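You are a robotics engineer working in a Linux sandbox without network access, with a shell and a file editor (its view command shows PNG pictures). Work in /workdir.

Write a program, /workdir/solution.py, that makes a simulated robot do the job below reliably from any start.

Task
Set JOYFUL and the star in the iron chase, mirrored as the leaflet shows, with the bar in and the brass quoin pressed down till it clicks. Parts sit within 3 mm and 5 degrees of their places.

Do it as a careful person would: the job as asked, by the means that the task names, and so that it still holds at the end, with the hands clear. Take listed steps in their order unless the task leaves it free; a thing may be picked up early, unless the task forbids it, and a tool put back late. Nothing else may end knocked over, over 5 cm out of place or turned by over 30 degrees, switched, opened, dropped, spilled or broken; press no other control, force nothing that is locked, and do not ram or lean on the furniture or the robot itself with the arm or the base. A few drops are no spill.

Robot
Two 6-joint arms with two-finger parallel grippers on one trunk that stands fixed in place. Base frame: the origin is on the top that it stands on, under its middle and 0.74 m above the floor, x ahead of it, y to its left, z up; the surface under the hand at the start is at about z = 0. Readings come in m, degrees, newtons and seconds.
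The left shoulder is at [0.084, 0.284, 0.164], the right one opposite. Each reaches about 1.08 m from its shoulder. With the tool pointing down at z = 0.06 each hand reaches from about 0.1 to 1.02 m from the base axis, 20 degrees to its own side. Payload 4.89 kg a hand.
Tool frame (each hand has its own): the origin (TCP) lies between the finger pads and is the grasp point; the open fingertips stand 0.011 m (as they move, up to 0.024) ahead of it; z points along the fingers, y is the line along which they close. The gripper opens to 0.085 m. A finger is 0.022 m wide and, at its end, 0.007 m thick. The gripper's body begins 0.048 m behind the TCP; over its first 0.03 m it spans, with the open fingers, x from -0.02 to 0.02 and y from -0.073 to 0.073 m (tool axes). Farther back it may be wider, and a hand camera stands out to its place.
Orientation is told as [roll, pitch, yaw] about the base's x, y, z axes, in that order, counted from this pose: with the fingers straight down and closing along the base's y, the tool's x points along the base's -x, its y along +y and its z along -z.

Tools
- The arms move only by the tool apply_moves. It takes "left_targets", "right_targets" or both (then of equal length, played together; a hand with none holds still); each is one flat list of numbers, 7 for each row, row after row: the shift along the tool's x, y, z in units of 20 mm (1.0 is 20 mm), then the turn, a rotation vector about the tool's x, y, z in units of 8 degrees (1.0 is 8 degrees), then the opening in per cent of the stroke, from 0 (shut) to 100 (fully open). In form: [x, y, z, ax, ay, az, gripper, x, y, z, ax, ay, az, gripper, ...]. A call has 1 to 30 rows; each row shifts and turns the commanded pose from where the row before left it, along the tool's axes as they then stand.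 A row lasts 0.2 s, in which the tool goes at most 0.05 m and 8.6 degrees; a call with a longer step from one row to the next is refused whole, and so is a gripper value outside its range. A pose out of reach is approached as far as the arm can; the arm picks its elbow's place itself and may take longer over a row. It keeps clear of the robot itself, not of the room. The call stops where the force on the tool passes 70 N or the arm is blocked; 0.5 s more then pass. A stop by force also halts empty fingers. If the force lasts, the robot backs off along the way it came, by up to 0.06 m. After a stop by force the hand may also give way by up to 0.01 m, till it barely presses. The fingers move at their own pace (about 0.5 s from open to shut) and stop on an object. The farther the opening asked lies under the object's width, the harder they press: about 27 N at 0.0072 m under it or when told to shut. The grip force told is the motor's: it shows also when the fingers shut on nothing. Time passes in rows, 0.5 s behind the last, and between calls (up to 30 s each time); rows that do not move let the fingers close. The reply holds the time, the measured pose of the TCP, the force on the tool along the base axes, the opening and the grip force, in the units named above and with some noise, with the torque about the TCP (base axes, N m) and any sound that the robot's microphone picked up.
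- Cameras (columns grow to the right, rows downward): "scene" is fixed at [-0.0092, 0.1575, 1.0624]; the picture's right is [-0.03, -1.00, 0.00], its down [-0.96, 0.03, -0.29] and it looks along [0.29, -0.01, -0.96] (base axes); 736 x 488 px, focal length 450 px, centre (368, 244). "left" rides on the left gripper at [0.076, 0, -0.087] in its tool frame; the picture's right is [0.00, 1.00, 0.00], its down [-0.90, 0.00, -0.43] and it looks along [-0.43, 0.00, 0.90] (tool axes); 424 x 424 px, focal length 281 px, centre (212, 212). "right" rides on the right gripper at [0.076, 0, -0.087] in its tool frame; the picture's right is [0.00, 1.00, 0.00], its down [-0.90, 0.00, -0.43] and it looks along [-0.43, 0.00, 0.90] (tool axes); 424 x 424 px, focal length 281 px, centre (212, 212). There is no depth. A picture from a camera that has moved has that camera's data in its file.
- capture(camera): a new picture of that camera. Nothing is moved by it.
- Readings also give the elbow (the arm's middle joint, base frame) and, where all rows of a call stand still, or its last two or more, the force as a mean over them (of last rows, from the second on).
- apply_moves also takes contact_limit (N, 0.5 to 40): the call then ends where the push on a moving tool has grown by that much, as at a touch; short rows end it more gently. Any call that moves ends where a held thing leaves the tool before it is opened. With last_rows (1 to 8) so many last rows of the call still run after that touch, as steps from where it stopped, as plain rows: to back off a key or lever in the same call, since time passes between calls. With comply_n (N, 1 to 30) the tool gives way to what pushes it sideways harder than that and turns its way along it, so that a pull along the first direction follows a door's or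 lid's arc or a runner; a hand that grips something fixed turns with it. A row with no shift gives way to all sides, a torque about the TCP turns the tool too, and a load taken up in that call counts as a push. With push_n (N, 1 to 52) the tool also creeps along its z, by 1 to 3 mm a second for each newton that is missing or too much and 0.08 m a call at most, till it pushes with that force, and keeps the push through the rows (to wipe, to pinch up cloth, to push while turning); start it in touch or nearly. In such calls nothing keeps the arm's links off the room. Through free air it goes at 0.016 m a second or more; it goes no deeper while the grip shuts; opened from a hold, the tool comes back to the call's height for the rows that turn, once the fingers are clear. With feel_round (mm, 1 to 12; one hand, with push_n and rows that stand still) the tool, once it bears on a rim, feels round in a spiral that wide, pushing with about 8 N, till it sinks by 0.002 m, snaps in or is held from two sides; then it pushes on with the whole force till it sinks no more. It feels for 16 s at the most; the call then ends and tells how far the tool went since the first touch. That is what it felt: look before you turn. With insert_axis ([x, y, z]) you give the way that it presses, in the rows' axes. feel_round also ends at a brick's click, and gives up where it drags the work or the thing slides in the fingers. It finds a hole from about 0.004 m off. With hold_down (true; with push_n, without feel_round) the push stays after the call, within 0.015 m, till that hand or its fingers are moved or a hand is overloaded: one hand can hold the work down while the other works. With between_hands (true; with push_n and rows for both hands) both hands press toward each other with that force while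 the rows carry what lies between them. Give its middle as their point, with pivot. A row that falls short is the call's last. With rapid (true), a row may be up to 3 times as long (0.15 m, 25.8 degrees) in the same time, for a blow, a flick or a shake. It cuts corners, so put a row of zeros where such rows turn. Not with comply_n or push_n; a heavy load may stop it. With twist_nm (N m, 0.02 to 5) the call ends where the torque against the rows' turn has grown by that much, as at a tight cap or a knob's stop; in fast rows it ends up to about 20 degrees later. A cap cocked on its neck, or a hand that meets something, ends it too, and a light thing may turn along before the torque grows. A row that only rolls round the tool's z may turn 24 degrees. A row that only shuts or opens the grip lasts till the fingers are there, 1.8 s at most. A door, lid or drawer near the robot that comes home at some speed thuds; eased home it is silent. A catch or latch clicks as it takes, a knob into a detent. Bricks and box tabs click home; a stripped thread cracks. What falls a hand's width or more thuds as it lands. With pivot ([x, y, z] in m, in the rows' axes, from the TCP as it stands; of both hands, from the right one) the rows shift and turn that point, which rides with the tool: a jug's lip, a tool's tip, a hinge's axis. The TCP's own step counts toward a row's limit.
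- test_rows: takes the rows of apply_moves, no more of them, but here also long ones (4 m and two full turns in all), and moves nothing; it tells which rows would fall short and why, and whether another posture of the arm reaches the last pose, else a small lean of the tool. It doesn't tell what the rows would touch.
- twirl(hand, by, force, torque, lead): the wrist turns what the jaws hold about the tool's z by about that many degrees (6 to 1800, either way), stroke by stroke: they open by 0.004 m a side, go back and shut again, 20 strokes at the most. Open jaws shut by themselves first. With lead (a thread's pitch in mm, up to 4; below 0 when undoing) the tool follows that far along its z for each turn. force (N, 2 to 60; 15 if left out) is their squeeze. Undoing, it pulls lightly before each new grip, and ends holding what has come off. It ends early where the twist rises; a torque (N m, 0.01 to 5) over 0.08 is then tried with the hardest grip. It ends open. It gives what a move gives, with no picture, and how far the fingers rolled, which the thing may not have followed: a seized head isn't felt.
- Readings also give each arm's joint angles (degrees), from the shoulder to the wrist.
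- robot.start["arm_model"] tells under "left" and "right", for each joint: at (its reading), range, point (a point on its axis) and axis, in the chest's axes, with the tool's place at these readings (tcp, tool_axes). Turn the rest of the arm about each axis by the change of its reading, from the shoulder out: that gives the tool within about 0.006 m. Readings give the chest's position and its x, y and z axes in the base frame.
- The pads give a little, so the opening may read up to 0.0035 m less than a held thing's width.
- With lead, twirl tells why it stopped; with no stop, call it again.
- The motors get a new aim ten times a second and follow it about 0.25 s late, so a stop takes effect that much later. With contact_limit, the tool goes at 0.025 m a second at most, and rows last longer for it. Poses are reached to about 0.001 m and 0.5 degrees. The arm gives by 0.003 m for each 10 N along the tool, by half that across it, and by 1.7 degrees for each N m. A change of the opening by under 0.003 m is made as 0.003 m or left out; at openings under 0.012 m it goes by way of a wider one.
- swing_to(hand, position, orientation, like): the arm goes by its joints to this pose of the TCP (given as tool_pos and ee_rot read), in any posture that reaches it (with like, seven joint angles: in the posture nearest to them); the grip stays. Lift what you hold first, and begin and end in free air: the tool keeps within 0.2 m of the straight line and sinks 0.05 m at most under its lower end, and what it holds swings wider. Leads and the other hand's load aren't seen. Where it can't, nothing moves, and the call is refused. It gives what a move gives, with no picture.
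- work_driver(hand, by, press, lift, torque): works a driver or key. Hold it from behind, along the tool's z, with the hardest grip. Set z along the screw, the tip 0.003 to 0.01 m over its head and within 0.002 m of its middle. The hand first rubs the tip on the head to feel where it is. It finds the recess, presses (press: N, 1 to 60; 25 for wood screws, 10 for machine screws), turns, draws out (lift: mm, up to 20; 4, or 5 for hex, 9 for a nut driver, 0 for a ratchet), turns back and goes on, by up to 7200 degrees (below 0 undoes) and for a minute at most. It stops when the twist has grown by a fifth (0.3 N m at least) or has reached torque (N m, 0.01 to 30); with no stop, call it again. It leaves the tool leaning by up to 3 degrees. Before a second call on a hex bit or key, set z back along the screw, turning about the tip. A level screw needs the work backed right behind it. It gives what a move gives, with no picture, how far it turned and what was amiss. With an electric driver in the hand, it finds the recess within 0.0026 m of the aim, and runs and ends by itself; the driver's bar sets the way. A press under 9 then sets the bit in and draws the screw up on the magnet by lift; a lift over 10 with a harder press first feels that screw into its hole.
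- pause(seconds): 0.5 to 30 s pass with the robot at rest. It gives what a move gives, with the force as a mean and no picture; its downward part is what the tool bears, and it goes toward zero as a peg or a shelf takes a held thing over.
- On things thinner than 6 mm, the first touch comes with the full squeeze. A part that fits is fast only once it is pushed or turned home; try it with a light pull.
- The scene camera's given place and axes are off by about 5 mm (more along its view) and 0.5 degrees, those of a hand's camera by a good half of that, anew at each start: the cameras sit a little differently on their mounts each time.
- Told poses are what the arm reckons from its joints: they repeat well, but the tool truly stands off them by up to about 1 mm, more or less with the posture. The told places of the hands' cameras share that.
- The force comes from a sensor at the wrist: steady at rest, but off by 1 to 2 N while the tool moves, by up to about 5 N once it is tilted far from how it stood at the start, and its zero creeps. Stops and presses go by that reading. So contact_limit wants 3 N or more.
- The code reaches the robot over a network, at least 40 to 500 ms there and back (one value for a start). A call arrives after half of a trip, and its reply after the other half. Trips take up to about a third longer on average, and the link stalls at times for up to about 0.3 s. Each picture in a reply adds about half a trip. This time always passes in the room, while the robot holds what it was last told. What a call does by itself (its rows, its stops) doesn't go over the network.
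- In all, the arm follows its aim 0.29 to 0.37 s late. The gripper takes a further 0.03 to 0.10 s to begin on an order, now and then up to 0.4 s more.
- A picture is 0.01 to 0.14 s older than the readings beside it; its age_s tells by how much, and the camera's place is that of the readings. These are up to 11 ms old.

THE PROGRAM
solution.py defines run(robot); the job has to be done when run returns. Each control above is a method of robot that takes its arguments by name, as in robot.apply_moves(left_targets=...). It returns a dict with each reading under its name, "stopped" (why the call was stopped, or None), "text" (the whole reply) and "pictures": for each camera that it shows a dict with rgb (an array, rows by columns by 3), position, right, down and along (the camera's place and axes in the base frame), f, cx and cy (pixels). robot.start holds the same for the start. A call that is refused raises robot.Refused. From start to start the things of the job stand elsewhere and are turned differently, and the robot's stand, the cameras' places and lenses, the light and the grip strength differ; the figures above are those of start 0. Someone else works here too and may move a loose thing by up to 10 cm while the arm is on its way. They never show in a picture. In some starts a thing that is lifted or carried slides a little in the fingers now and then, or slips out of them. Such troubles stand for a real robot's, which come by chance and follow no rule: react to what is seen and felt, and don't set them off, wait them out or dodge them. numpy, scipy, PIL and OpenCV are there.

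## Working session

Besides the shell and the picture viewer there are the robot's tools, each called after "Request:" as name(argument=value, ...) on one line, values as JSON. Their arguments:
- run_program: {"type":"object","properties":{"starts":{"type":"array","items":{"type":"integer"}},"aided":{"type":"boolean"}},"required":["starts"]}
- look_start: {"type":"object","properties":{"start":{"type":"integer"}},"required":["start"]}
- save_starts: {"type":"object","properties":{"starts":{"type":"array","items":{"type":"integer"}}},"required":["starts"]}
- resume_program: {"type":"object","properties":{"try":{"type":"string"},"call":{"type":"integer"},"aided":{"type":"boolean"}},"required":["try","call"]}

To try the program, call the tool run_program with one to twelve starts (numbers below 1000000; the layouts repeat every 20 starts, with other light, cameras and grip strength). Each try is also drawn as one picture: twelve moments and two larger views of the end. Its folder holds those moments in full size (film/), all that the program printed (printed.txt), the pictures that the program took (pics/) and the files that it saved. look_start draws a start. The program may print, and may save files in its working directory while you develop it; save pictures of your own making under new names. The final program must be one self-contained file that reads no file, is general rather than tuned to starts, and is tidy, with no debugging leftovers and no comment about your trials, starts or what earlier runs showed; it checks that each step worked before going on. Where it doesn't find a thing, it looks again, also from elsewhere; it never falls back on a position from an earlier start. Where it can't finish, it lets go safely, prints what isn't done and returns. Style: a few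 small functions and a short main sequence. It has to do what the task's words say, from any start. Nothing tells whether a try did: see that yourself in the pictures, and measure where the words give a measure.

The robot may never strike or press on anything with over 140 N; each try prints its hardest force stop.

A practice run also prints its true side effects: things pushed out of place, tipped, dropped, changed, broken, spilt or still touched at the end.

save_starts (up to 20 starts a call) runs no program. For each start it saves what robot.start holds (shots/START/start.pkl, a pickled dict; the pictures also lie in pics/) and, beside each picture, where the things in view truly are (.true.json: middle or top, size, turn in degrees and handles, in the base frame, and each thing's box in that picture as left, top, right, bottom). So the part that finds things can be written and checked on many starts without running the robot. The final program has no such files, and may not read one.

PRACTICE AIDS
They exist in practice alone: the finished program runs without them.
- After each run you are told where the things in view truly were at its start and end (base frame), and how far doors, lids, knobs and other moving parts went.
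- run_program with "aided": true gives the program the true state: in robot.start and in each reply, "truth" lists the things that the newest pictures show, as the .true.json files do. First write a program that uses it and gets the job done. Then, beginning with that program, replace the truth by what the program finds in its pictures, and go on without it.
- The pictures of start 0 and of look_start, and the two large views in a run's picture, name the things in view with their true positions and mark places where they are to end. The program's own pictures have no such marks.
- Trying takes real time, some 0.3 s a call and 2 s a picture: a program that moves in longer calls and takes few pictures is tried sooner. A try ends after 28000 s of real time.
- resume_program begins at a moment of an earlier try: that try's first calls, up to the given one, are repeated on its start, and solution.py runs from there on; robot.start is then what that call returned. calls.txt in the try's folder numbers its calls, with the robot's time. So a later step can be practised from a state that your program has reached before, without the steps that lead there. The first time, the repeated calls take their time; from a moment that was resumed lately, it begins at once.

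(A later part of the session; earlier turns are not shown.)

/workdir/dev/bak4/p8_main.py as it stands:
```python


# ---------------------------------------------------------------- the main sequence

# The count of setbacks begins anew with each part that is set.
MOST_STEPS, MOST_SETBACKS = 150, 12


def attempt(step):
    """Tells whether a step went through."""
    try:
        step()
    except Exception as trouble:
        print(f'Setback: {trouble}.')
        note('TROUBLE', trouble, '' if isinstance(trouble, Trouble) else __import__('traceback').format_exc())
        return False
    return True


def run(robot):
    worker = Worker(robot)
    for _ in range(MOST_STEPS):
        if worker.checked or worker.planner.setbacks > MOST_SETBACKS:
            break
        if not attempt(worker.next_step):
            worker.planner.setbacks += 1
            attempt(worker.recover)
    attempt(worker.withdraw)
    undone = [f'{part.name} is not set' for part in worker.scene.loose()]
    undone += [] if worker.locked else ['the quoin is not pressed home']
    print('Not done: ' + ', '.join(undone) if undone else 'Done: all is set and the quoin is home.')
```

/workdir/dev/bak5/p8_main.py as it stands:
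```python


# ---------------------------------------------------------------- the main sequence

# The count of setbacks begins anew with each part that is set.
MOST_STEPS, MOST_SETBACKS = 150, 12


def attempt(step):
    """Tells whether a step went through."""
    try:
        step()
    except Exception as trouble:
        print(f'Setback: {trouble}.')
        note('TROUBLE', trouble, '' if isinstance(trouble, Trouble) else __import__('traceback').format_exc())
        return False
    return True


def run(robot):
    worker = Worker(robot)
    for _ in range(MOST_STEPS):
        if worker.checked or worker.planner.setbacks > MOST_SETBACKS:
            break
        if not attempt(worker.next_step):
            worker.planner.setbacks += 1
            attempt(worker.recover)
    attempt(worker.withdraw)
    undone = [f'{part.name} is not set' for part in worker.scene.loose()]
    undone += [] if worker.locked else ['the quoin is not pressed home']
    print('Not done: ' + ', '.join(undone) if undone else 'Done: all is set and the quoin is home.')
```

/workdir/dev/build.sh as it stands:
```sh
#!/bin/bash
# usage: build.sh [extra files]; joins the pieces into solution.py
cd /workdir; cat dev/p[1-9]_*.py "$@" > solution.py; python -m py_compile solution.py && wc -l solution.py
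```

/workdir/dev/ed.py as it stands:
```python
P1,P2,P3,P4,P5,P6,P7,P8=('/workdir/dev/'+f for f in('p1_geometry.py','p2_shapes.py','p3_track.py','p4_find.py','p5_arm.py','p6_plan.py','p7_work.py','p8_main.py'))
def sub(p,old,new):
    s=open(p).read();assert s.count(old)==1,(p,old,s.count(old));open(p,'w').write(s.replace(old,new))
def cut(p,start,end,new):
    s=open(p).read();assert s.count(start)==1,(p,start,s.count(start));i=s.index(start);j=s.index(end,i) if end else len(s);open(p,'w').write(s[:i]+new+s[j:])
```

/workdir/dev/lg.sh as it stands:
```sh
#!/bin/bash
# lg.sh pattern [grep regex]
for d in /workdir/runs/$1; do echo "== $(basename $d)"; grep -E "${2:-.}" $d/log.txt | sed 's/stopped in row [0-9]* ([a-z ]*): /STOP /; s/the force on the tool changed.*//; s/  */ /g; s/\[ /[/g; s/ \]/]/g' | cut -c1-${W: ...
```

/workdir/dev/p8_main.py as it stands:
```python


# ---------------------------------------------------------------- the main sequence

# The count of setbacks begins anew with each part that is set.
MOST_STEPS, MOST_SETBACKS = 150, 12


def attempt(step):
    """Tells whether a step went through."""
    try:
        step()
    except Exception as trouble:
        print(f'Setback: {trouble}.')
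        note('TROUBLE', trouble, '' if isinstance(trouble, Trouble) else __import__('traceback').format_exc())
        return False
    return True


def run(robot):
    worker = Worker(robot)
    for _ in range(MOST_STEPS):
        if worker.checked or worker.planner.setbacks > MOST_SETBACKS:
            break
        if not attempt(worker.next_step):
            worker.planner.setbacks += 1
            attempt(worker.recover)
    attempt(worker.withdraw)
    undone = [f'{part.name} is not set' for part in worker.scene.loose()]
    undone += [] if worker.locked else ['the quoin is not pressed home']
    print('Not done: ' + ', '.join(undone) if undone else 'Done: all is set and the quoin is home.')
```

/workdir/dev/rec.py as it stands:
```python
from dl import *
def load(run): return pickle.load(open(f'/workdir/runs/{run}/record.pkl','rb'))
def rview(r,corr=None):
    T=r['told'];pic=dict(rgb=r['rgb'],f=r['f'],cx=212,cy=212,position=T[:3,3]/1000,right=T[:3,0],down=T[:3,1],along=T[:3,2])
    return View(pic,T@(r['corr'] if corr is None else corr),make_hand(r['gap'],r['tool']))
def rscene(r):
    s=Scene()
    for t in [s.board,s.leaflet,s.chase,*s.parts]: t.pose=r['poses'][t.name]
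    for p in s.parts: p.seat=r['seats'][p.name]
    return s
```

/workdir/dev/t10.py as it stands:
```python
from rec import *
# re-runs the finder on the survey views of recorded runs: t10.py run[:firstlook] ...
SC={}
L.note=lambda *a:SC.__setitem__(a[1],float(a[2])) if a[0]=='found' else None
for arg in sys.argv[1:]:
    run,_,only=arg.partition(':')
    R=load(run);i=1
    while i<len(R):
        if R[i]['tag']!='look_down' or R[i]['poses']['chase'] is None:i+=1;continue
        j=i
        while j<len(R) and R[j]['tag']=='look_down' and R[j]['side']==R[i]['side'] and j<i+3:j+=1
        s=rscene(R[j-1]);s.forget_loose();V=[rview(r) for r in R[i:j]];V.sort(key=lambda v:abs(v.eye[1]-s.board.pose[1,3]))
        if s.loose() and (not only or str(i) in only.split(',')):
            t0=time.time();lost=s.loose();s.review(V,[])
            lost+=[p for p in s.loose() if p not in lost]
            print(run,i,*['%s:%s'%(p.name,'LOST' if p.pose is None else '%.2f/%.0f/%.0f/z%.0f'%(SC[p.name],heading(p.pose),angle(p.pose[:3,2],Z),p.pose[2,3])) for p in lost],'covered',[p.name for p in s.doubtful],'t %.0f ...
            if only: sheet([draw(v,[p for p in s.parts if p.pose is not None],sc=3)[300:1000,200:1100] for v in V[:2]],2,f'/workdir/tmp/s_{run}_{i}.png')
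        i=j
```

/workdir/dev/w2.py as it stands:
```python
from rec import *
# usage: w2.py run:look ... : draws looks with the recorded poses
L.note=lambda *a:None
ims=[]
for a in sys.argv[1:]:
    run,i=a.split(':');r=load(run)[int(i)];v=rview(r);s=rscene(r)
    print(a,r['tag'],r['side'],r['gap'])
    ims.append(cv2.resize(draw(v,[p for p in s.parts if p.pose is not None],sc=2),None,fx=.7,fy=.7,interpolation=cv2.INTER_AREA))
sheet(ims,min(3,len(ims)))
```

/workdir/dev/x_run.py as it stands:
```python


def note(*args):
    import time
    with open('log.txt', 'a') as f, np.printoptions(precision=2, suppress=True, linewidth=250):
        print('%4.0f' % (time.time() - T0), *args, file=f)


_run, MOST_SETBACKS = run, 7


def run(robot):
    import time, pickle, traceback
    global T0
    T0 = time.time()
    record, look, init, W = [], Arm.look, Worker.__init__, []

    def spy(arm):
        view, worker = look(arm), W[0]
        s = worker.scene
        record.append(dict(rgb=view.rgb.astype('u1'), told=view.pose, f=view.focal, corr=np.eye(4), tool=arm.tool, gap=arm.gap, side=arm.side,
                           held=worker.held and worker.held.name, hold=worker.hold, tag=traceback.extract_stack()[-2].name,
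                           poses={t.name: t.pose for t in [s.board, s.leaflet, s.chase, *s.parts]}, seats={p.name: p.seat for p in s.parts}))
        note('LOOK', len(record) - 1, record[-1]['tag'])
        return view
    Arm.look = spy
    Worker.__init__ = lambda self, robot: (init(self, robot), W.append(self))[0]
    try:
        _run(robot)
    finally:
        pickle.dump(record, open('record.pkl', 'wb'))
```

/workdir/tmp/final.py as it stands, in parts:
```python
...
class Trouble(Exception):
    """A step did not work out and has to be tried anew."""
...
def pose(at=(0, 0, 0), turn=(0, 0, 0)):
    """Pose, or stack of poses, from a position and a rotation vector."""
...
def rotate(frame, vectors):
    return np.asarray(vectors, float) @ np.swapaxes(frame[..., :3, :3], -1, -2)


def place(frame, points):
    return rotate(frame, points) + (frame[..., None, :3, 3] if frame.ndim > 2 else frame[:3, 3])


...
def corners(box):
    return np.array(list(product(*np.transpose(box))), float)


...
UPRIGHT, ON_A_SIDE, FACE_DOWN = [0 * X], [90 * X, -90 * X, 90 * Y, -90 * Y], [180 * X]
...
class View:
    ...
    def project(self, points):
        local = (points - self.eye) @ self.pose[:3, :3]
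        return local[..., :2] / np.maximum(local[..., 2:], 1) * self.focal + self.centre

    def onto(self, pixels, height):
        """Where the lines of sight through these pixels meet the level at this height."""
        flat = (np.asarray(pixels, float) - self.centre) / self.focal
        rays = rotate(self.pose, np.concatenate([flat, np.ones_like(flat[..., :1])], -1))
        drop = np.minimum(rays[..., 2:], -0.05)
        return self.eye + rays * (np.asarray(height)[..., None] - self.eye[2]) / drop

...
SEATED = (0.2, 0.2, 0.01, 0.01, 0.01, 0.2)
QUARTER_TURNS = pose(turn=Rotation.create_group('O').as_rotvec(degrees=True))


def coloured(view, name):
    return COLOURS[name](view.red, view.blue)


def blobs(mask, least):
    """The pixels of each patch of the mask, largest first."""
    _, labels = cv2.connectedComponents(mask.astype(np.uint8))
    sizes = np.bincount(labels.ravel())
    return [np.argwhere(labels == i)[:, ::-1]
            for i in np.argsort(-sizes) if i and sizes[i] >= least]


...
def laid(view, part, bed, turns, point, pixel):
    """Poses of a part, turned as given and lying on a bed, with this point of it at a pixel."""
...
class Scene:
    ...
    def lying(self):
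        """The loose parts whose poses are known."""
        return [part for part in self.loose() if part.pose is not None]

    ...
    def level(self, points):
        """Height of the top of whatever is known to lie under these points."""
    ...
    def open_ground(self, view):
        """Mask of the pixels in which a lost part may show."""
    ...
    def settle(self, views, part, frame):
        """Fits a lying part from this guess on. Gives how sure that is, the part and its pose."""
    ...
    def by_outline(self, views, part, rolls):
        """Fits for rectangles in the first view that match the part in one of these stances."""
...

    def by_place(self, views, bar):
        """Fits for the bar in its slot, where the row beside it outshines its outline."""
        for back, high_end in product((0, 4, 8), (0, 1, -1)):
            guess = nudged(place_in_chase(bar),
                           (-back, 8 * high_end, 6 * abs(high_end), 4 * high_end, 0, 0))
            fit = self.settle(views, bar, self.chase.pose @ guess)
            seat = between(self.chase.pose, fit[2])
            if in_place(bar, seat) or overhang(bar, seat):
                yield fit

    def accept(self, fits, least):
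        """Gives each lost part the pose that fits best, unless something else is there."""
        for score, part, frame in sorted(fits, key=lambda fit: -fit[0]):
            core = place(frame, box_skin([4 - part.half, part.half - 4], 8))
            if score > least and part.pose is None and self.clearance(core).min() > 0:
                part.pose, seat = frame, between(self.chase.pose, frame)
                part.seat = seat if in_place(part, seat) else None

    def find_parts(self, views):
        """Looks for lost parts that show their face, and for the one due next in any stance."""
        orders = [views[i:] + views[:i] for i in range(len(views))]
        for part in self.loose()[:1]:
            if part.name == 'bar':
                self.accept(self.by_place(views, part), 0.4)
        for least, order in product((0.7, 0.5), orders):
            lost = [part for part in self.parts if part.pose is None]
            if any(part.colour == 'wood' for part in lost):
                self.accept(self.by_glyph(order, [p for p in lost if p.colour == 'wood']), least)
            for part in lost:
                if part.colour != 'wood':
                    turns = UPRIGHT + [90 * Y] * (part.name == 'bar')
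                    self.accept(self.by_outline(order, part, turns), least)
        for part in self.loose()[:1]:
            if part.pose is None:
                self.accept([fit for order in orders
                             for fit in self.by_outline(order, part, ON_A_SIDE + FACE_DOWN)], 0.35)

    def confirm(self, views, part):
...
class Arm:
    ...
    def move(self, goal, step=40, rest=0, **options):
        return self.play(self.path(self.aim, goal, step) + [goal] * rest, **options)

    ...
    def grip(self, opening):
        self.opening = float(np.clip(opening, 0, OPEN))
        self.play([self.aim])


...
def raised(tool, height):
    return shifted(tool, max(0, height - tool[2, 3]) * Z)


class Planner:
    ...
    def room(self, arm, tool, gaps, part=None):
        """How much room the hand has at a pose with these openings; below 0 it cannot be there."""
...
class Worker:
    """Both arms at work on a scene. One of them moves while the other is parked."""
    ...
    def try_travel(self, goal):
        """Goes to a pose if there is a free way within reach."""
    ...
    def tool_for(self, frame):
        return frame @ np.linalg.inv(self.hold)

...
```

View /workdir/tmp/a.png

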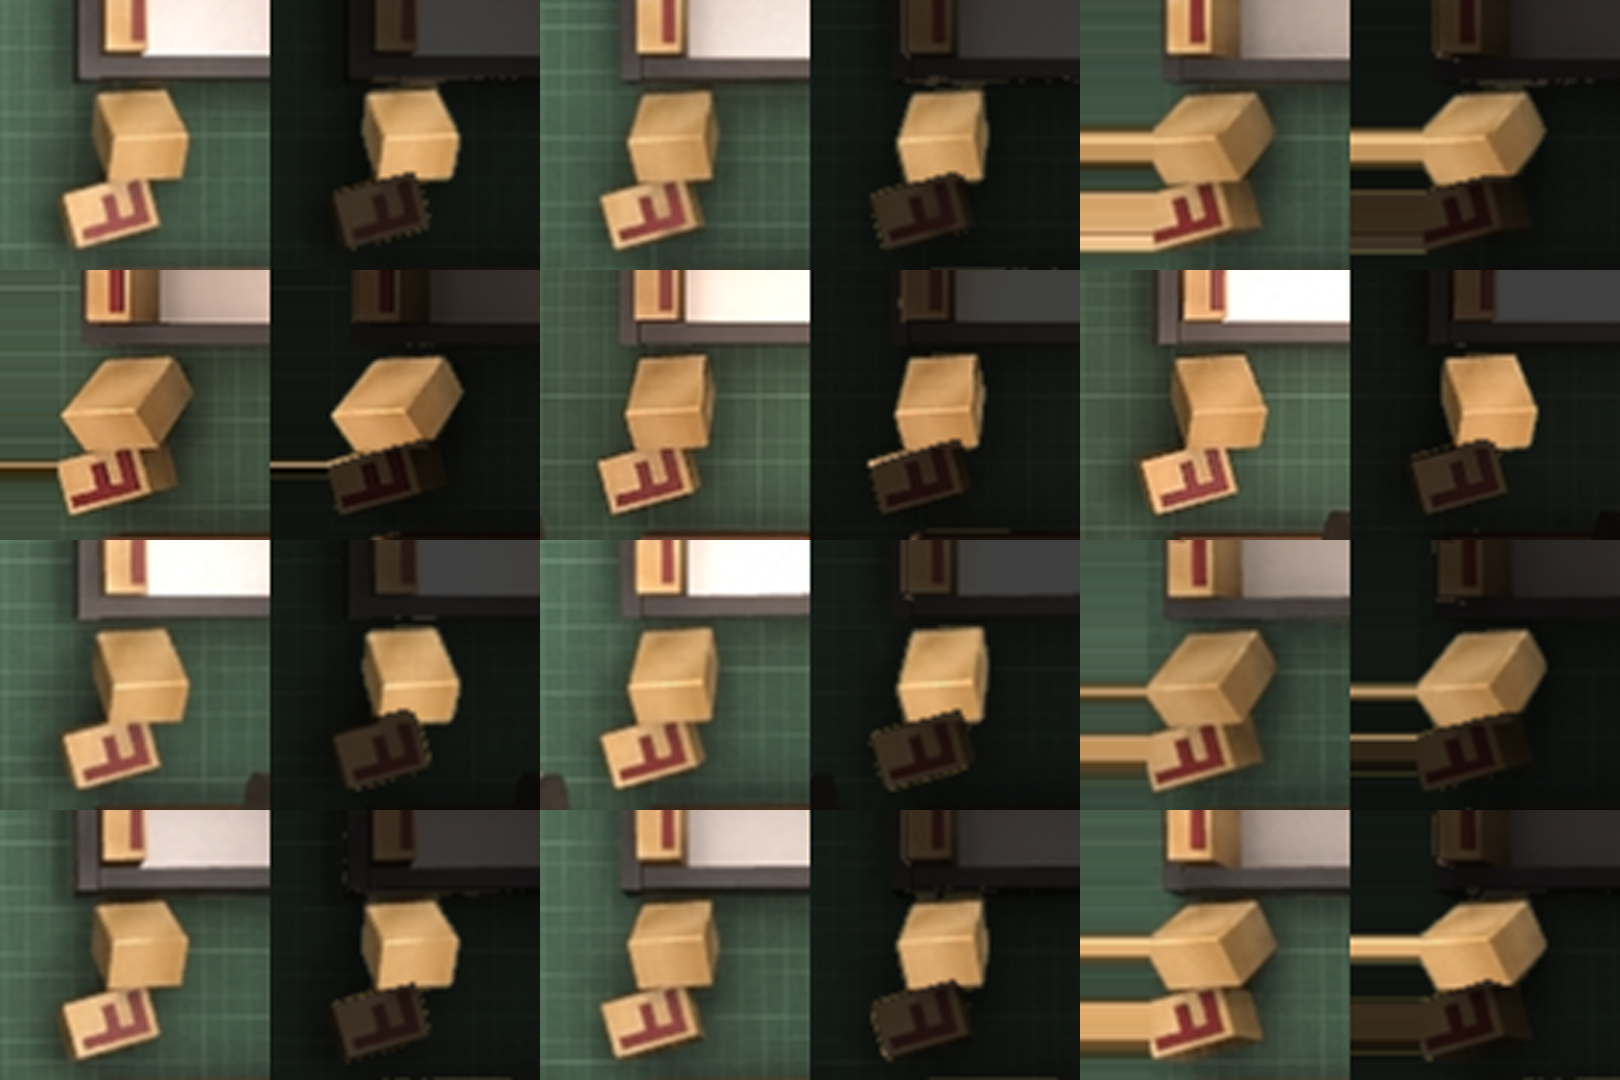

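```bash
cd /workdir/dev; export OMP_NUM_THREADS=1; python - <<'EOF'
from ed import *
sub(P4, '''QUARTER_TURNS = pose(turn=Rotation.create_group('O').as_rotvec(degrees=True))
''', '''QUARTER_TURNS = pose(turn=Rotation.create_group('O').as_rotvec(degrees=True))
ANY_TURNS = pose(turn=Rotation.random(4000, 0).as_rotvec(degrees=True))
''')
sub(P4, '''    def by_place(self, views, bar):
''', '''    def by_silhouette(self, views, part):
        """Fits for patches in the first view that have the shape of the part at any slant."""
        view, ways = views[0], pose(turn=np.arange(0, 360, 15)[:, None] * Z)[:, :2, 0].T
        mask = self.open_ground(view) & (coloured(view, part.colour) | coloured(view, 'ink'))
        mask = cv2.morphologyEx(mask.astype(np.uint8), cv2.MORPH_OPEN, np.ones((5, 5)))
        for pixels in blobs(mask, 150):
            ground = self.level(view.onto(pixels, 30)).min()
            frames = laid(view, part, pose(ground * Z), ANY_TURNS, 0 * X, pixels.mean(0))
            reaches = (view.project(place(frames, corners(part.boxes[0]))) @ ways).max(1)
            misses = np.abs(reaches - (pixels @ ways).max(0)).mean(1)
            for i in np.argsort(misses)[:min(16, np.sum(misses < 3))]:
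                yield self.settle(views, part, frames[i])

    def by_place(self, views, bar):
''')
sub(P4, '''                self.accept([fit for order in orders
                             for fit in self.by_outline(order, part, ON_A_SIDE + FACE_DOWN)], 0.35)
''', '''                searches = [self.by_outline(order, part, ON_A_SIDE + FACE_DOWN) for order in orders]
                searches += [self.by_silhouette(order, part) for order in orders]
                self.accept([fit for search in searches for fit in search], 0.35)
''')
EOF
python -c "import scipy;print(scipy.__version__)"; time python t10.py 034_start313
```

```text
1.16.1
034_start313 9 J:0.81/-145/0/z19 O:0.78/-64/22/z19 Y:0.87/-52/0/z19 F:0.89/115/0/z19 U:0.79/6/0/z19 L:0.85/-120/0/z19 star:0.84/-138/0/z19 bar:0.90/0/0/z18 quoin:0.77/6/0/z19 covered [] t 4
034_start313 13 J:0.58/115/90/z18 O:0.79/-65/22/z18 Y:0.88/-53/0/z19 F:0.85/114/0/z19 U:0.84/6/0/z19 L:0.91/-121/0/z19 star:0.86/-138/0/z19 bar:0.93/0/0/z18 quoin:0.91/5/0/z19 covered [] t 16
034_start313 19 J:0.69/93/90/z18 O:0.78/-64/22/z19 Y:0.90/-53/0/z19 F:0.85/115/0/z19 U:0.86/6/0/z19 L:0.79/-121/2/z16 star:0.92/-138/0/z19 bar:0.82/0/0/z18 quoin:0.93/5/0/z19 covered [] t 17
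034_start313 23 J:0.62/-87/95/z19 O:0.81/-65/22/z17 Y:0.90/-53/0/z19 F:0.91/115/0/z19 U:0.80/6/0/z19 L:0.86/-120/5/z19 star:0.83/-138/0/z19 bar:0.91/0/0/z18 quoin:0.80/6/0/z19 covered [] t 16
034_start313 34 O:0.60/3/129/z29 Y:0.86/-53/0/z19 F:0.79/105/0/z19 U:0.82/6/0/z19 L:0.92/-121/0/z19 star:0.84/-138/0/z19 bar:0.91/0/0/z18 quoin:0.93/5/0/z19 covered [] t 21
034_start313 38 O:0.60/3/130/z29 Y:0.90/-53/0/z19 F:0.75/106/0/z19 U:0.85/6/0/z19 L:0.74/-121/0/z19 star:0.94/-138/0/z19 bar:0.88/0/0/z18 quoin:0.94/5/0/z19 covered [] t 21
034_start313 41 O:0.60/-176/130/z30 Y:0.90/-53/0/z19 F:0.80/105/0/z19 U:0.81/6/0/z19 L:0.80/-121/0/z19 star:0.87/-138/0/z19 bar:0.96/0/0/z18 quoin:0.85/5/0/z19 covered [] t 20
034_start313 45 O:0.58/-177/130/z29 Y:0.87/-53/0/z19 F:0.76/105/0/z19 U:0.87/6/0/z19 L:0.85/-121/0/z19 star:0.91/-138/0/z19 bar:0.95/0/0/z18 quoin:0.88/5/0/z19 covered [] t 20
034_start313 48 O:0.58/-177/130/z29 Y:0.92/-53/0/z19 F:0.76/106/0/z19 U:0.84/6/0/z19 L:0.80/-121/0/z19 star:0.93/-138/0/z19 bar:0.87/0/0/z18 quoin:0.94/5/0/z19 covered [] t 21
034_start313 52 O:0.60/-177/130/z28 Y:0.90/-53/0/z19 F:0.80/105/0/z19 U:0.80/6/0/z19 L:0.82/-120/0/z19 star:0.84/-138/0/z19 bar:0.86/0/0/z18 quoin:0.75/5/0/z19 covered [] t 21
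034_start313 55 O:0.60/4/130/z29 Y:0.88/-53/0/z19 F:0.79/105/0/z19 U:0.85/6/0/z19 L:0.91/-121/0/z19 star:0.90/-138/0/z19 bar:0.92/0/0/z18 quoin:0.87/5/0/z19 covered [] t 19
034_start313 58 O:0.59/3/130/z29 Y:0.90/-53/0/z19 F:0.74/105/0/z19 U:0.84/6/0/z19 L:0.91/-122/11/z19 star:0.92/-138/0/z19 bar:0.89/0/0/z18 quoin:0.91/5/0/z19 covered [] t 20
034_start313 62 O:0.58/3/130/z29 Y:0.90/-53/0/z19 F:0.75/105/0/z19 U:0.79/6/0/z19 L:0.84/-121/0/z19 star:0.89/-138/0/z19 bar:0.85/-0/0/z18 quoin:0.81/5/0/z19 covered [] t 20
034_start313 65 O:0.59/-177/129/z29 Y:0.88/-53/0/z19 F:0.79/105/0/z19 U:0.83/6/0/z19 L:0.93/-121/0/z19 star:0.83/-138/0/z19 bar:0.92/0/0/z18 quoin:0.93/5/0/z19 covered [] t 22
034_start313 68 O:0.59/4/129/z29 Y:0.92/-53/0/z19 F:0.74/106/0/z19 U:0.85/6/0/z19 L:0.78/-121/0/z19 star:0.93/-138/0/z19 bar:0.77/0/0/z18 quoin:0.92/5/0/z19 covered [] t 20
034_start313 72 O:0.56/-176/129/z29 Y:0.89/-53/0/z19 F:0.79/105/0/z19 U:0.80/6/0/z19 L:0.87/-120/4/z19 star:0.83/-138/0/z19 bar:0.94/0/0/z18 quoin:0.82/5/0/z19 covered [] t 22
034_start313 75 O:0.59/4/130/z29 Y:0.88/-53/0/z19 F:0.80/105/0/z19 U:0.87/6/0/z19 L:0.89/-121/0/z19 star:0.89/-138/0/z19 bar:0.95/0/0/z18 quoin:0.88/5/0/z19 covered [] t 19
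034_start313 78 O:0.59/3/130/z29 Y:0.90/-53/0/z19 F:0.75/105/0/z19 U:0.84/6/0/z19 L:0.80/-121/0/z16 star:0.95/-138/0/z19 bar:0.85/0/0/z18 quoin:0.90/5/0/z19 covered [] t 20
034_start313 82 O:0.58/-176/130/z30 Y:0.87/-53/0/z19 F:0.77/105/0/z19 U:0.77/6/0/z19 L:0.82/-121/0/z19 star:0.87/-138/0/z19 bar:0.90/-0/0/z18 quoin:0.82/5/0/z19 covered [] t 20
034_start313 85 O:0.60/-176/129/z29 Y:0.86/-53/0/z19 F:0.80/105/0/z19 U:0.82/6/0/z19 L:0.92/-121/0/z19 star:0.82/-138/0/z19 bar:0.92/0/0/z18 quoin:0.93/5/0/z19 covered [] t 20
034_start313 88 O:0.60/-177/130/z29 Y:0.91/-53/0/z19 F:0.75/106/0/z19 U:0.85/6/0/z19 L:0.73/-121/0/z19 star:0.94/-138/0/z19 bar:0.84/0/0/z18 quoin:0.93/5/0/z19 covered [] t 20
034_start313 92 O:0.59/-177/129/z29 Y:0.90/-53/0/z19 F:0.80/105/0/z19 U:0.80/6/0/z19 L:0.88/-120/0/z19 star:0.83/-138/0/z19 bar:0.93/0/0/z18 quoin:0.80/5/0/z19 covered [] t 20
034_start313 95 O:0.58/3/130/z29 Y:0.88/-53/0/z19 F:0.82/105/0/z19 U:0.85/6/0/z19 L:0.89/-121/0/z19 star:0.85/-138/0/z19 bar:0.79/0/0/z18 quoin:0.89/5/0/z19 covered [] t 19
real	7m20.035s
user	7m37.644s
sys	0m3.902s
```

```bash
cd /workdir/dev; cat > x_lean.py <<'EOF'


MOST_SETBACKS = 12
_run2 = run


def run(robot):
    rng = np.random.default_rng(int(robot.start['pictures']['scene']['rgb'].sum()))
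    insert, state = Worker.insert, dict(drops=0)

    def ins(self, target):
        part, scene, arm = self.held, self.scene, self.arm
        others = [p for p in scene.lying() if p is not part and scene.level(p.pose[None, :3, 3] + [(60, 0, 0), (-40, 0, 0), (0, 50, 0), (0, -50, 0)]).min() > 1]
        if others and part.name != 'bar' and state['drops'] < 3 and rng.random() < 0.45:
            for _ in range(8):
                other = others[rng.integers(len(others))]
                way = rotate(pose(turn=rng.uniform(0, 360) * Z), X)
                at = other.pose[:3, 3] + way * rng.uniform(20, 30)
                at[2] = 31 + part.half[2] + rng.uniform(10, 28)
                frame = pose(at, rng.uniform(-180, 180) * Z) @ pose(turn=np.r_[rng.uniform(-15, 15, 2), 0])
                tool = self.tool_for(frame)
                if self.planner.room(arm, tool, [arm.gap + 12], part) > 2 and self.try_travel(tool):
                    state['drops'] += 1
                    arm.grip(arm.gap + 12); arm.move(raised(arm.aim, 120), 10); arm.grip(0)
                    note('GREMLIN dropped', part.name, at, 'on', other.name)
                    raise Trouble('gremlin')
        return insert(self, target)
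    Worker.insert = ins
    _run2(robot)
EOF
cd /workdir; bash dev/build.sh dev/x_run.py dev/x_lean.py
```

```text
1926 solution.py
```

Request:
run_program(starts=[400,401,402,403,404,405,406,407,408,409,410,411])

```text
start 400: the program ran to its end; ended at 807 s after 497 calls; force stops 0; side effects: none; picture: runs/036_start400/film.png
truly, at the start (base frame, m): letter j block middle [0.296, 0.043, 0.02], turned 55.0 degrees; letter o block middle [0.399, -0.26, 0.016], turned -177.0 degrees; letter y block middle [0.138, 0.179, 0.018], turned -121.0 degrees; letter f block middle [0.249, -0.22, 0.02], turned -99.0 degrees; letter u block middle [0.265, 0.2, 0.02], turned -113.0 degrees; letter l block middle [0.364, 0.115, 0.02], turned -70.0 degrees; star block middle [0.28, 0.115, 0.02], turned -60.0 degrees; spacing bar middle [0.353, -0.025, 0.017], turned -90.0 degrees; brass quoin middle [0.319, -0.088, 0.019], turned 83.0 degrees; greeting in type leaflet middle [0.54, 0.027, 0.133], turned -94.0 degrees; envelope pack middle [0.57, 0.465, 0.01], turned -83.0 degrees; letterpress board middle [0.265, -0.025, 0.004], turned -90.0 degrees; iron chase middle [0.215, -0.025, 0.017], turned -90.0 degrees
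truly, at the end (base frame, m): letter j block middle [0.233, -0.106, 0.025], turned -90.0 degrees; letter o block middle [0.233, -0.082, 0.025], turned -90.0 degrees; letter y block middle [0.233, -0.054, 0.025], turned -90.0 degrees; letter f block middle [0.233, -0.03, 0.025], turned -90.0 degrees; letter u block middle [0.233, -0.004, 0.025], turned -90.0 degrees; letter l block middle [0.233, 0.02, 0.025], turned -90.0 degrees; star block middle [0.233, 0.047, 0.025], turned -90.0 degrees; spacing bar middle [0.208, -0.025, 0.022], turned -90.0 degrees; brass quoin middle [0.19, -0.025, 0.024], turned 90.0 degrees; jute twine middle [0.58, -0.455, 0.037], turned 90.0 degrees
Setback: gremlin.
Setback: gremlin.
Done: all is set and the quoin is home.

start 401: the simulator could not run this start; take another

start 402: the program ran to its end; ended at 1307 s after 746 calls; force stops 0; side effects: none; picture: runs/036_start402/film.png
truly, at the start (base frame, m): letter j block middle [0.431, -0.001, 0.02], turned 72.0 degrees; letter o block middle [0.184, -0.226, 0.017], turned -90.0 degrees; letter y block middle [0.222, 0.14, 0.02], turned -101.0 degrees; letter f block middle [0.325, -0.24, 0.02], turned -10.0 degrees; letter u block middle [0.403, 0.246, 0.017], turned 31.0 degrees; letter l block middle [0.382, -0.236, 0.02], turned 68.0 degrees; star block middle [0.42, -0.151, 0.02], turned -56.0 degrees; spacing bar middle [0.363, -0.014, 0.017], turned -104.0 degrees; brass quoin middle [0.313, -0.189, 0.019], turned 174.0 degrees; jute twine middle [0.63, -0.455, 0.037], turned 90.0 degrees; greeting in type leaflet middle [0.606, 0.021, 0.133], turned -88.0 degrees; envelope pack middle [0.62, 0.465, 0.01], turned -83.0 degrees
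truly, at the end (base frame, m): letter j block middle [0.284, -0.107, 0.025], turned -90.0 degrees; letter o block middle [0.284, -0.082, 0.025], turned -90.0 degrees; letter y block middle [0.283, -0.054, 0.025], turned -90.0 degrees; letter f block middle [0.283, -0.03, 0.025], turned -90.0 degrees; letter u block middle [0.283, -0.005, 0.025], turned -90.0 degrees; letter l block middle [0.283, 0.02, 0.025], turned -90.0 degrees; star block middle [0.283, 0.047, 0.025], turned -90.0 degrees; spacing bar middle [0.258, -0.025, 0.022], turned -90.0 degrees; brass quoin middle [0.24, -0.025, 0.024], turned 90.0 degrees; jute twine middle [0.63, -0.455, 0.037], turned 90.0 degrees
Setback: gremlin.
Setback: J does not lie where it was seen.
Setback: gremlin.
Setback: J does not lie where it was seen.
Setback: the right arm was stopped: stopped in row 20 (right hand): the held thing left the tool; the commanded pose is now the measured one.
Setback: gremlin.
Setback: O cannot be made out in the fingers.
Setback: the left arm was stopped: stopped in row 11 (left hand): the held thing left the tool; the commanded pose is now the measured one.
Setback: the left arm was stopped: stopped in row 14 (left hand): the held thing left the tool; the commanded pose is now the measured one.
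Done: all is set and the quoin is home.

start 403: the program ran to its end; ended at 1056 s after 633 calls; force stops 0; side effects: none; picture: runs/036_start403/film.png
truly, at the start (base frame, m): letter j block middle [0.274, 0.106, 0.02], turned 106.0 degrees; letter o block middle [0.201, 0.064, 0.02], turned -163.0 degrees; letter y block middle [0.352, 0.183, 0.02], turned 30.0 degrees; letter f block middle [0.266, -0.243, 0.02], turned -121.0 degrees; letter u block middle [0.295, 0.182, 0.02], turned 47.0 degrees; letter l block middle [0.362, -0.2, 0.02], turned -128.0 degrees; star block middle [0.371, 0.078, 0.02], turned -180.0 degrees; spacing bar middle [0.394, -0.059, 0.014], turned 97.0 degrees; brass quoin middle [0.301, -0.075, 0.019], turned -90.0 degrees; envelope pack middle [0.57, 0.415, 0.01], turned -83.0 degrees; greeting in type leaflet middle [0.548, -0.01, 0.133], turned -90.0 degrees
truly, at the end (base frame, m): letter j block middle [0.234, -0.157, 0.025], turned -90.0 degrees; letter o block middle [0.234, -0.132, 0.025], turned -90.0 degrees; letter y block middle [0.234, -0.104, 0.025], turned -90.0 degrees; letter f block middle [0.234, -0.08, 0.025], turned -90.0 degrees; letter u block middle [0.234, -0.055, 0.025], turned -90.0 degrees; letter l block middle [0.234, -0.03, 0.025], turned -90.0 degrees; star block middle [0.234, -0.003, 0.025], turned -90.0 degrees; spacing bar middle [0.209, -0.075, 0.022], turned 90.0 degrees; brass quoin middle [0.19, -0.075, 0.024], turned -90.0 degrees
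Setback: gremlin.
Setback: J does not lie where it was seen.
Setback: gremlin.
Setback: gremlin.
Setback: the left arm was stopped: stopped in row 12 (left hand): the held thing left the tool; the commanded pose is now the measured one.
Done: all is set and the quoin is home.

start 404: the program ran to its end; ended at 1187 s after 648 calls; force stops 0; side effects: none; picture: runs/036_start404/film.png
truly, at the start (base frame, m): letter j block middle [0.426, -0.014, 0.02], turned 169.0 degrees; letter o block middle [0.209, -0.01, 0.02], turned -29.0 degrees; letter y block middle [0.335, 0.078, 0.02], turned 175.0 degrees; letter f block middle [0.344, -0.229, 0.02], turned -74.0 degrees; letter u block middle [0.246, 0.067, 0.02], turned 2.0 degrees; letter l block middle [0.377, -0.3, 0.02], turned -10.0 degrees; star block middle [0.305, -0.005, 0.02], turned 67.0 degrees; spacing bar middle [0.403, -0.175, 0.017], turned -90.0 degrees; brass quoin middle [0.357, -0.104, 0.019], turned -62.0 degrees; greeting in type leaflet middle [0.583, -0.164, 0.133], turned -89.0 degrees; envelope pack middle [0.62, 0.315, 0.01], turned -83.0 degrees; letterpress board middle [0.315, -0.175, 0.004], turned -90.0 degrees; iron chase middle [0.265, -0.175, 0.017], turned -90.0 degrees
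truly, at the end (base frame, m): letter j block middle [0.283, -0.257, 0.025], turned -90.0 degrees; letter o block middle [0.283, -0.233, 0.025], turned -90.0 degrees; letter y block middle [0.283, -0.205, 0.025], turned -90.0 degrees; letter f block middle [0.283, -0.18, 0.025], turned -90.0 degrees; letter u block middle [0.283, -0.155, 0.025], turned -90.0 degrees; letter l block middle [0.283, -0.131, 0.025], turned -90.0 degrees; star block middle [0.283, -0.103, 0.025], turned -90.0 degrees; spacing bar middle [0.258, -0.176, 0.022], turned -90.0 degrees; brass quoin middle [0.24, -0.175, 0.024], turned -90.0 degrees; greeting in type leaflet middle [0.583, -0.164, 0.133], turned -89.0 degrees; envelope pack middle [0.62, 0.315, 0.01], turned -83.0 degrees
Setback: gremlin.
Setback: the right arm was stopped: stopped in row 20 (right hand): the held thing left the tool; the commanded pose is now the measured one.
Setback: gremlin.
Setback: gremlin.
Setback: J does not lie where it was seen.
Setback: not all that is needed next is to be seen.
Setback: J does not lie where it was seen.
Setback: J does not lie where it was seen.
Done: all is set and the quoin is home.

start 405: the program ran to its end; ended at 1442 s after 718 calls; force stops 0; side effects: none; picture: runs/036_start405/film.png
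truly, at the start (base frame, m): letter j block middle [0.397, 0.162, 0.02], turned -135.0 degrees; letter o block middle [0.221, -0.246, 0.02], turned 83.0 degrees; letter y block middle [0.256, 0.149, 0.02], turned 147.0 degrees; letter u block middle [0.365, 0.23, 0.02], turned -9.0 degrees; letter l block middle [0.346, -0.099, 0.02], turned -30.0 degrees; star block middle [0.345, 0.062, 0.02], turned 96.0 degrees; spacing bar middle [0.403, -0.025, 0.017], turned -90.0 degrees; brass quoin middle [0.351, -0.025, 0.019], turned -90.0 degrees; greeting in type leaflet middle [0.579, 0.043, 0.133], turned -90.0 degrees; envelope pack middle [0.62, 0.465, 0.01], turned -83.0 degrees; letterpress board middle [0.315, -0.025, 0.004], turned -90.0 degrees; iron chase middle [0.265, -0.025, 0.017], turned -90.0 degrees
truly, at the end (base frame, m): letter j block middle [0.283, -0.107, 0.025], turned -90.0 degrees; letter o block middle [0.283, -0.082, 0.025], turned 90.0 degrees; letter y block middle [0.283, -0.054, 0.025], turned -90.0 degrees; letter f block middle [0.283, -0.03, 0.025], turned -90.0 degrees; letter u block middle [0.283, -0.005, 0.025], turned -90.0 degrees; letter l block middle [0.283, 0.02, 0.025], turned -90.0 degrees; star block middle [0.325, -0.042, 0.025], turned 115.0 degrees; spacing bar middle [0.403, -0.025, 0.017], turned -90.0 degrees; brass quoin middle [0.351, -0.025, 0.019], turned -90.0 degrees; greeting in type leaflet middle [0.579, 0.043, 0.133], turned -90.0 degrees
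Setback: gremlin.
Setback: the right arm was stopped: stopped in row 5 (right hand): the held thing left the tool; the commanded pose is now the measured one.
Setback: gremlin.
Setback: the right arm was stopped: stopped in row 12 (right hand): the held thing left the tool; the commanded pose is now the measured one.
Setback: gremlin.
Setback: star does not lie where it was seen.
Setback: not all that is needed next is to be seen.
Setback: star does not lie where it was seen.
Setback: not all that is needed next is to be seen.
Setback: star does not lie where it was seen.
Setback: not all that is needed next is to be seen.
Setback: star does not lie where it was seen.
Setback: not all that is needed next is to be seen.
Setback: star does not lie where it was seen.
Setback: not all that is needed next is to be seen.
Not done: star is not set, bar is not set, quoin is not set, the quoin is not pressed home

start 406: the program ran to its end; ended at 736 s after 478 calls; force stops 0; side effects: none; picture: runs/036_start406/film.png
truly, at the start (base frame, m): letter j block middle [0.254, 0.077, 0.02], turned 162.0 degrees; letter o block middle [0.116, -0.261, 0.02], turned -14.0 degrees; letter y block middle [0.232, 0.163, 0.02], turned -35.0 degrees; letter f block middle [0.344, -0.29, 0.017], turned 86.0 degrees; letter u block middle [0.14, 0.171, 0.02], turned -132.0 degrees; letter l block middle [0.254, -0.233, 0.02], turned -155.0 degrees; star block middle [0.25, 0.01, 0.02], turned -93.0 degrees; spacing bar middle [0.303, -0.075, 0.017], turned -90.0 degrees; brass quoin middle [0.251, -0.075, 0.019], turned -90.0 degrees; envelope pack middle [0.52, 0.415, 0.01], turned -83.0 degrees; greeting in type leaflet middle [0.483, 0.053, 0.133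], turned -94.0 degrees
truly, at the end (base frame, m): letter j block middle [0.184, -0.157, 0.025], turned -90.0 degrees; letter o block middle [0.184, -0.133, 0.025], turned -90.0 degrees; letter y block middle [0.184, -0.105, 0.025], turned -90.0 degrees; letter f block middle [0.184, -0.08, 0.025], turned -90.0 degrees; letter u block middle [0.184, -0.055, 0.025], turned -90.0 degrees; letter l block middle [0.184, -0.031, 0.025], turned -90.0 degrees; star block middle [0.184, -0.003, 0.025], turned -90.0 degrees; spacing bar middle [0.159, -0.075, 0.022], turned -90.0 degrees; greeting in type leaflet middle [0.483, 0.053, 0.133], turned -94.0 degrees
Setback: gremlin.
Setback: gremlin.
Done: all is set and the quoin is home.

start 407: the simulator could not run this start; take another

start 408: the program ran to its end; ended at 916 s after 539 calls; force stops 0; side effects: none; picture: runs/036_start408/film.png
truly, at the start (base frame, m): letter j block middle [0.302, 0.183, 0.02], turned -110.0 degrees; letter o block middle [0.394, -0.284, 0.02], turned -40.0 degrees; letter y block middle [0.276, 0.134, 0.02], turned -120.0 degrees; letter f block middle [0.298, -0.162, 0.02], turned 157.0 degrees; letter u block middle [0.188, 0.212, 0.018], turned -84.0 degrees; letter l block middle [0.361, -0.083, 0.02], turned -114.0 degrees; star block middle [0.392, 0.127, 0.02], turned 135.0 degrees; spacing bar middle [0.403, -0.025, 0.017], turned -90.0 degrees; brass quoin middle [0.327, 0.126, 0.019], turned -82.0 degrees; greeting in type leaflet middle [0.596, -0.087, 0.133], turned -95.0 degrees; envelope pack middle [0.62, 0.465, 0.01], turned -83.0 degrees; letterpress board middle [0.315, -0.025, 0.004], turned -90.0 degrees; iron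 chase middle [0.265, -0.025, 0.017], turned -90.0 degrees; wax seal stand leaflet middle [0.609, 0.892, 0.113], turned -90.0 degrees
truly, at the end (base frame, m): letter j block middle [0.284, -0.107, 0.025], turned -90.0 degrees; letter o block middle [0.284, -0.082, 0.025], turned -90.0 degrees; letter y block middle [0.284, -0.054, 0.025], turned -90.0 degrees; letter f block middle [0.284, -0.03, 0.025], turned -90.0 degrees; letter u block middle [0.284, -0.005, 0.025], turned -90.0 degrees; letter l block middle [0.284, 0.02, 0.025], turned -90.0 degrees; star block middle [0.284, 0.047, 0.025], turned -90.0 degrees; spacing bar middle [0.259, -0.025, 0.022], turned -90.0 degrees; brass quoin middle [0.24, -0.025, 0.024], turned -90.0 degrees; greeting in type leaflet middle [0.596, -0.087, 0.133], turned -95.0 degrees
Setback: gremlin.
Setback: gremlin.
Setback: Y does not lie where it was seen.
Setback: gremlin.
Setback: F does not lie where it was seen.
Done: all is set and the quoin is home.

start 409: the program ran to its end; ended at 787 s after 515 calls; force stops 0; side effects: none; picture: runs/036_start409/film.png
truly, at the start (base frame, m): letter j block middle [0.427, 0.063, 0.02], turned 37.0 degrees; letter o block middle [0.27, -0.294, 0.02], turned 76.0 degrees; letter y block middle [0.245, 0.058, 0.02], turned 96.0 degrees; letter f block middle [0.34, -0.309, 0.02], turned -24.0 degrees; letter u block middle [0.204, 0.131, 0.02], turned -165.0 degrees; letter l block middle [0.445, -0.255, 0.017], turned -37.0 degrees; star block middle [0.301, 0.091, 0.02], turned 105.0 degrees; spacing bar middle [0.403, -0.125, 0.017], turned -90.0 degrees; brass quoin middle [0.354, -0.151, 0.019], turned 136.0 degrees; greeting in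 type leaflet middle [0.591, -0.103, 0.133], turned -87.0 degrees; envelope pack middle [0.62, 0.365, 0.01], turned -83.0 degrees; jute twine middle [0.63, -0.555, 0.037], turned 90.0 degrees; letterpress board middle [0.315, -0.125, 0.004], turned -90.0 degrees; iron chase middle [0.265, -0.125, 0.017], turned -90.0 degrees
truly, at the end (base frame, m): letter j block middle [0.284, -0.207, 0.025], turned -90.0 degrees; letter o block middle [0.284, -0.182, 0.025], turned 90.0 degrees; letter y block middle [0.284, -0.154, 0.025], turned -90.0 degrees; letter f block middle [0.284, -0.13, 0.025], turned -90.0 degrees; letter u block middle [0.284, -0.105, 0.025], turned -90.0 degrees; letter l block middle [0.284, -0.08, 0.025], turned -90.0 degrees; star block middle [0.284, -0.053, 0.025], turned -90.0 degrees; spacing bar middle [0.259, -0.125, 0.022], turned -90.0 degrees; brass quoin middle [0.24, -0.125, 0.024], turned 90.0 degrees; greeting in type leaflet middle [0.591, -0.103, 0.133], turned -87.0 degrees; envelope pack middle [0.62, 0.365, 0.01], turned -83.0 degrees
Setback: J does not lie where it was seen.
Setback: gremlin.
Setback: gremlin.
Setback: gremlin.
Done: all is set and the quoin is home.

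start 410: the program ran to its end; ended at 664 s after 387 calls; force stops 0; side effects: none; picture: runs/036_start410/film.png
truly, at the start (base frame, m): letter j block middle [0.463, -0.021, 0.009], turned -90.0 degrees; letter y block middle [0.207, 0.002, 0.02], turned -67.0 degrees; letter f block middle [0.325, -0.325, 0.02], turned -170.0 degrees; letter u block middle [0.337, 0.076, 0.02], turned -178.0 degrees; letter l block middle [0.419, -0.379, 0.02], turned -120.0 degrees; star block middle [0.302, 0.015, 0.02], turned -136.0 degrees; spacing bar middle [0.403, -0.175, 0.017], turned -90.0 degrees; brass quoin middle [0.349, -0.093, 0.019], turned 88.0 degrees; envelope pack middle [0.62, 0.315, 0.01], turned -83.0 degrees; jute twine middle [0.63, -0.605, 0.037], turned 90.0 degrees; greeting in type leaflet middle [0.589, -0.164, 0.133], turned -84.0 degrees
truly, at the end (base frame, m): letter j block middle [0.284, -0.257, 0.025], turned -90.0 degrees; letter o block middle [0.284, -0.232, 0.025], turned 90.0 degrees; letter y block middle [0.284, -0.204, 0.025], turned -90.0 degrees; letter f block middle [0.284, -0.18, 0.025], turned -90.0 degrees; letter u block middle [0.284, -0.155, 0.025], turned -90.0 degrees; letter l block middle [0.284, -0.13, 0.025], turned -90.0 degrees; star block middle [0.284, -0.103, 0.025], turned -90.0 degrees; spacing bar middle [0.259, -0.175, 0.022], turned -90.0 degrees; brass quoin middle [0.24, -0.175, 0.024], turned 90.0 degrees; greeting in type leaflet middle [0.589, -0.164, 0.133], turned -84.0 degrees; envelope pack middle [0.62, 0.315, 0.01], turned -83.0 degrees
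Done: all is set and the quoin is home.

start 411: the program ran to its end; ended at 1056 s after 569 calls; force stops 0; side effects: none; picture: runs/036_start411/film.png
truly, at the start (base frame, m): letter j block middle [0.296, 0.127, 0.02], turned -16.0 degrees; letter o block middle [0.383, -0.307, 0.02], turned -164.0 degrees; letter y block middle [0.245, 0.07, 0.02], turned 80.0 degrees; letter f block middle [0.457, -0.28, 0.012], turned -142.0 degrees; letter u block middle [0.237, 0.155, 0.02], turned -21.0 degrees; letter l block middle [0.326, -0.244, 0.02], turned 177.0 degrees; star block middle [0.359, 0.052, 0.02], turned -65.0 degrees; spacing bar middle [0.447, 0.016, 0.009], turned -92.0 degrees; brass quoin middle [0.351, -0.075, 0.019], turned -90.0 degrees; greeting in type leaflet middle [0.586, -0.107, 0.133], turned -95.0 degrees; envelope pack middle [0.62, 0.415, 0.01], turned -83.0 degrees; letterpress board middle [0.315, -0.075, 0.004], turned -90.0 degrees; iron chase middle [0.265, -0.075, 0.017], turned -90.0 degrees
truly, at the end (base frame, m): letter j block middle [0.284, -0.157, 0.025], turned -90.0 degrees; letter o block middle [0.284, -0.132, 0.025], turned -90.0 degrees; letter y block middle [0.284, -0.104, 0.025], turned -90.0 degrees; letter f block middle [0.284, -0.08, 0.025], turned -90.0 degrees; letter u block middle [0.284, -0.055, 0.025], turned -90.0 degrees; letter l block middle [0.284, -0.03, 0.025], turned -90.0 degrees; star block middle [0.284, -0.002, 0.025], turned -90.0 degrees; spacing bar middle [0.259, -0.075, 0.022], turned -90.0 degrees; brass quoin middle [0.24, -0.075, 0.024], turned -90.0 degrees; greeting in type leaflet middle [0.586, -0.107, 0.133], turned -95.0 degrees
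Setback: gremlin.
Setback: Y does not lie where it was seen.
Setback: gremlin.
Setback: U does not lie where it was seen.
Setback: gremlin.
Done: all is set and the quoin is home.
```

```bash
cd /workdir/dev; W=150 ./lg.sh '036_start405' 'TROUBLE|found star|pick|GREM' | tail -42; W=150 ./lg.sh '036_start40[2348]' 'TROUBLE|pick$|GREM|found J' | grep -B3 'does not lie'
```

```text
 462 found star 0.54 [337. 82. 21.] -168/180 False
 484 LOOK 54 pick
 484 found star 0.59 [337. 82. 21.] -168/180 False
 484 pick star rolls 2 right hold [-2.5 0. 23.04] lean 30 open 48 moved [-0.01 -0.24 0.01] [-0. -0.01 0.26]
 522 LOOK 56 pick
 522 found star 0.84 [315. -205. 27.] -42/90 False
 530 LOOK 57 pick
 530 found star 0.94 [315. -204. 27.] 78/90 False
 530 pick star rolls 1 right hold [-0. 0. 23.04] lean 45 open 48 moved [0.17 0.26 0.] [-0.42 -0.01 -0.]
 570 LOOK 59 pick
 570 found star 1.06 [275. 195. 19.] 180/0 False
 570 pick star rolls 0 right hold [-0. 0. 26.65] lean 0 open 50 moved [-0.79 -0.21 0.02] [0.01 0. 0.08]
 589 GREMLIN dropped star [329.42 -38.65 56.98] on quoin
 589 TROUBLE gremlin 
 632 found star 0.69 [326. -42. 26.] -88/90 False
 665 LOOK 63 pick
 665 found star 0.53 [326. -41. 26.] 93/90 False
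 674 LOOK 64 pick
 674 TROUBLE star does not lie where it was seen 
 832 TROUBLE not all that is needed next is to be seen 
 877 found star 0.68 [325. -42. 26.] -88/90 False
 896 LOOK 74 pick
 896 found star 0.65 [326. -42. 26.] 93/90 False
 916 LOOK 75 pick
 916 TROUBLE star does not lie where it was seen 
1071 TROUBLE not all that is needed next is to be seen 
1111 found star 0.68 [326. -42. 26.] 93/90 False
1128 LOOK 85 pick
1128 TROUBLE star does not lie where it was seen 
1262 TROUBLE not all that is needed next is to be seen 
1298 found star 0.68 [325. -42. 26.] -88/90 False
1315 LOOK 95 pick
1316 found star 0.59 [326. -42. 26.] -87/90 False
1324 LOOK 96 pick
1324 TROUBLE star does not lie where it was seen 
1423 TROUBLE not all that is needed next is to be seen 
1461 found star 0.66 [325. -42. 26.] 93/90 False
1479 LOOK 106 pick
1479 found star 0.53 [326. -42. 26.] 92/90 False
1489 LOOK 107 pick
1489 TROUBLE star does not lie where it was seen 
1618 TROUBLE not all that is needed next is to be seen 
 77 TROUBLE gremlin 
 112 found J 0.63 [259. -234. 17.] 30/90 False
 125 LOOK 16 pick
 125 TROUBLE J does not lie where it was seen 
--
 286 LOOK 28 pick
 287 found J 0.61 [326. -11. 32.] -2/30 False
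 297 LOOK 29 pick
 297 TROUBLE J does not lie where it was seen 
--
 212 LOOK 22 pick
 212 found J 0.91 [286. 104. 17.] 0/90 False
 242 LOOK 24 pick
 243 TROUBLE J does not lie where it was seen 
--
 277 TROUBLE gremlin 
 310 found J 0.50 [249. 38. 23.] 179/89 False
 328 LOOK 32 pick
 328 TROUBLE J does not lie where it was seen 
 452 TROUBLE not all that is needed next is to be seen 
 515 found J 0.42 [332. 58. 31.] 101/92 False
 533 LOOK 40 pick
 533 TROUBLE J does not lie where it was seen 
 582 found J 0.36 [248. 37. 17.] 179/90 False
 619 LOOK 44 pick
 619 TROUBLE J does not lie where it was seen 
--
 224 TROUBLE gremlin 
 247 LOOK 27 pick
 288 LOOK 31 pick
 288 TROUBLE Y does not lie where it was seen 
--
 367 GREMLIN dropped F [306.61 115.73 61.33] on quoin
 367 TROUBLE gremlin 
 423 LOOK 43 pick
 423 TROUBLE F does not lie where it was seen 
```

```bash
cd /workdir/dev; export OMP_NUM_THREADS=1; python w2.py 036_start405:63 036_start405:64 036_start405:85 036_start404:32 036_start404:40 036_start404:44; cat t12.py
```

```text
036_start405:63 pick right 49.9
036_start405:64 pick right 49.9
036_start405:85 pick right 49.9
036_start404:32 pick right 50.1
036_start404:40 pick left 32.099999999999994
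036_start404:44 pick right 37.199999999999996
from rec import *
import glob
# re-runs confirm on all recorded pick looks
SC={}
L.note=lambda *a:SC.__setitem__(a[1],float(a[2])) if a[0]=='found' else None
stat={}
for d in sorted(sum([glob.glob('/workdir/runs/'+a+'/record.pkl') for a in sys.argv[1:]],[])):
    R=pickle.load(open(d,'rb'))
    for i,r in enumerate(R):
        if r['tag']!='pick':continue
        s=rscene(r);v=rview(r)
        if not s.lying():continue
        p=min(s.lying(),key=lambda p:np.linalg.norm(p.pose[:3,3]-(r['tool']@pose(70*Z))[:3,3]));start=p.pose
        ok=s.confirm([v],p)
        turn=ok and np.linalg.norm(turn_of(between(start,p.pose@alike(p))),axis=1).min()
        if not ok or turn>30 or SC[p.name]<.65: print(d.split('/')[-2],i,p.name,'rolls',rolls_needed(p,start),'->',ok and (rolls_needed(p,p.pose),SC[p.name],round(turn)))
        if ok: stat.setdefault(p.name,[]).append(SC[p.name])
for k,v in stat.items():print(k,len(v),np.percentile(v,[0,10,50]))
```

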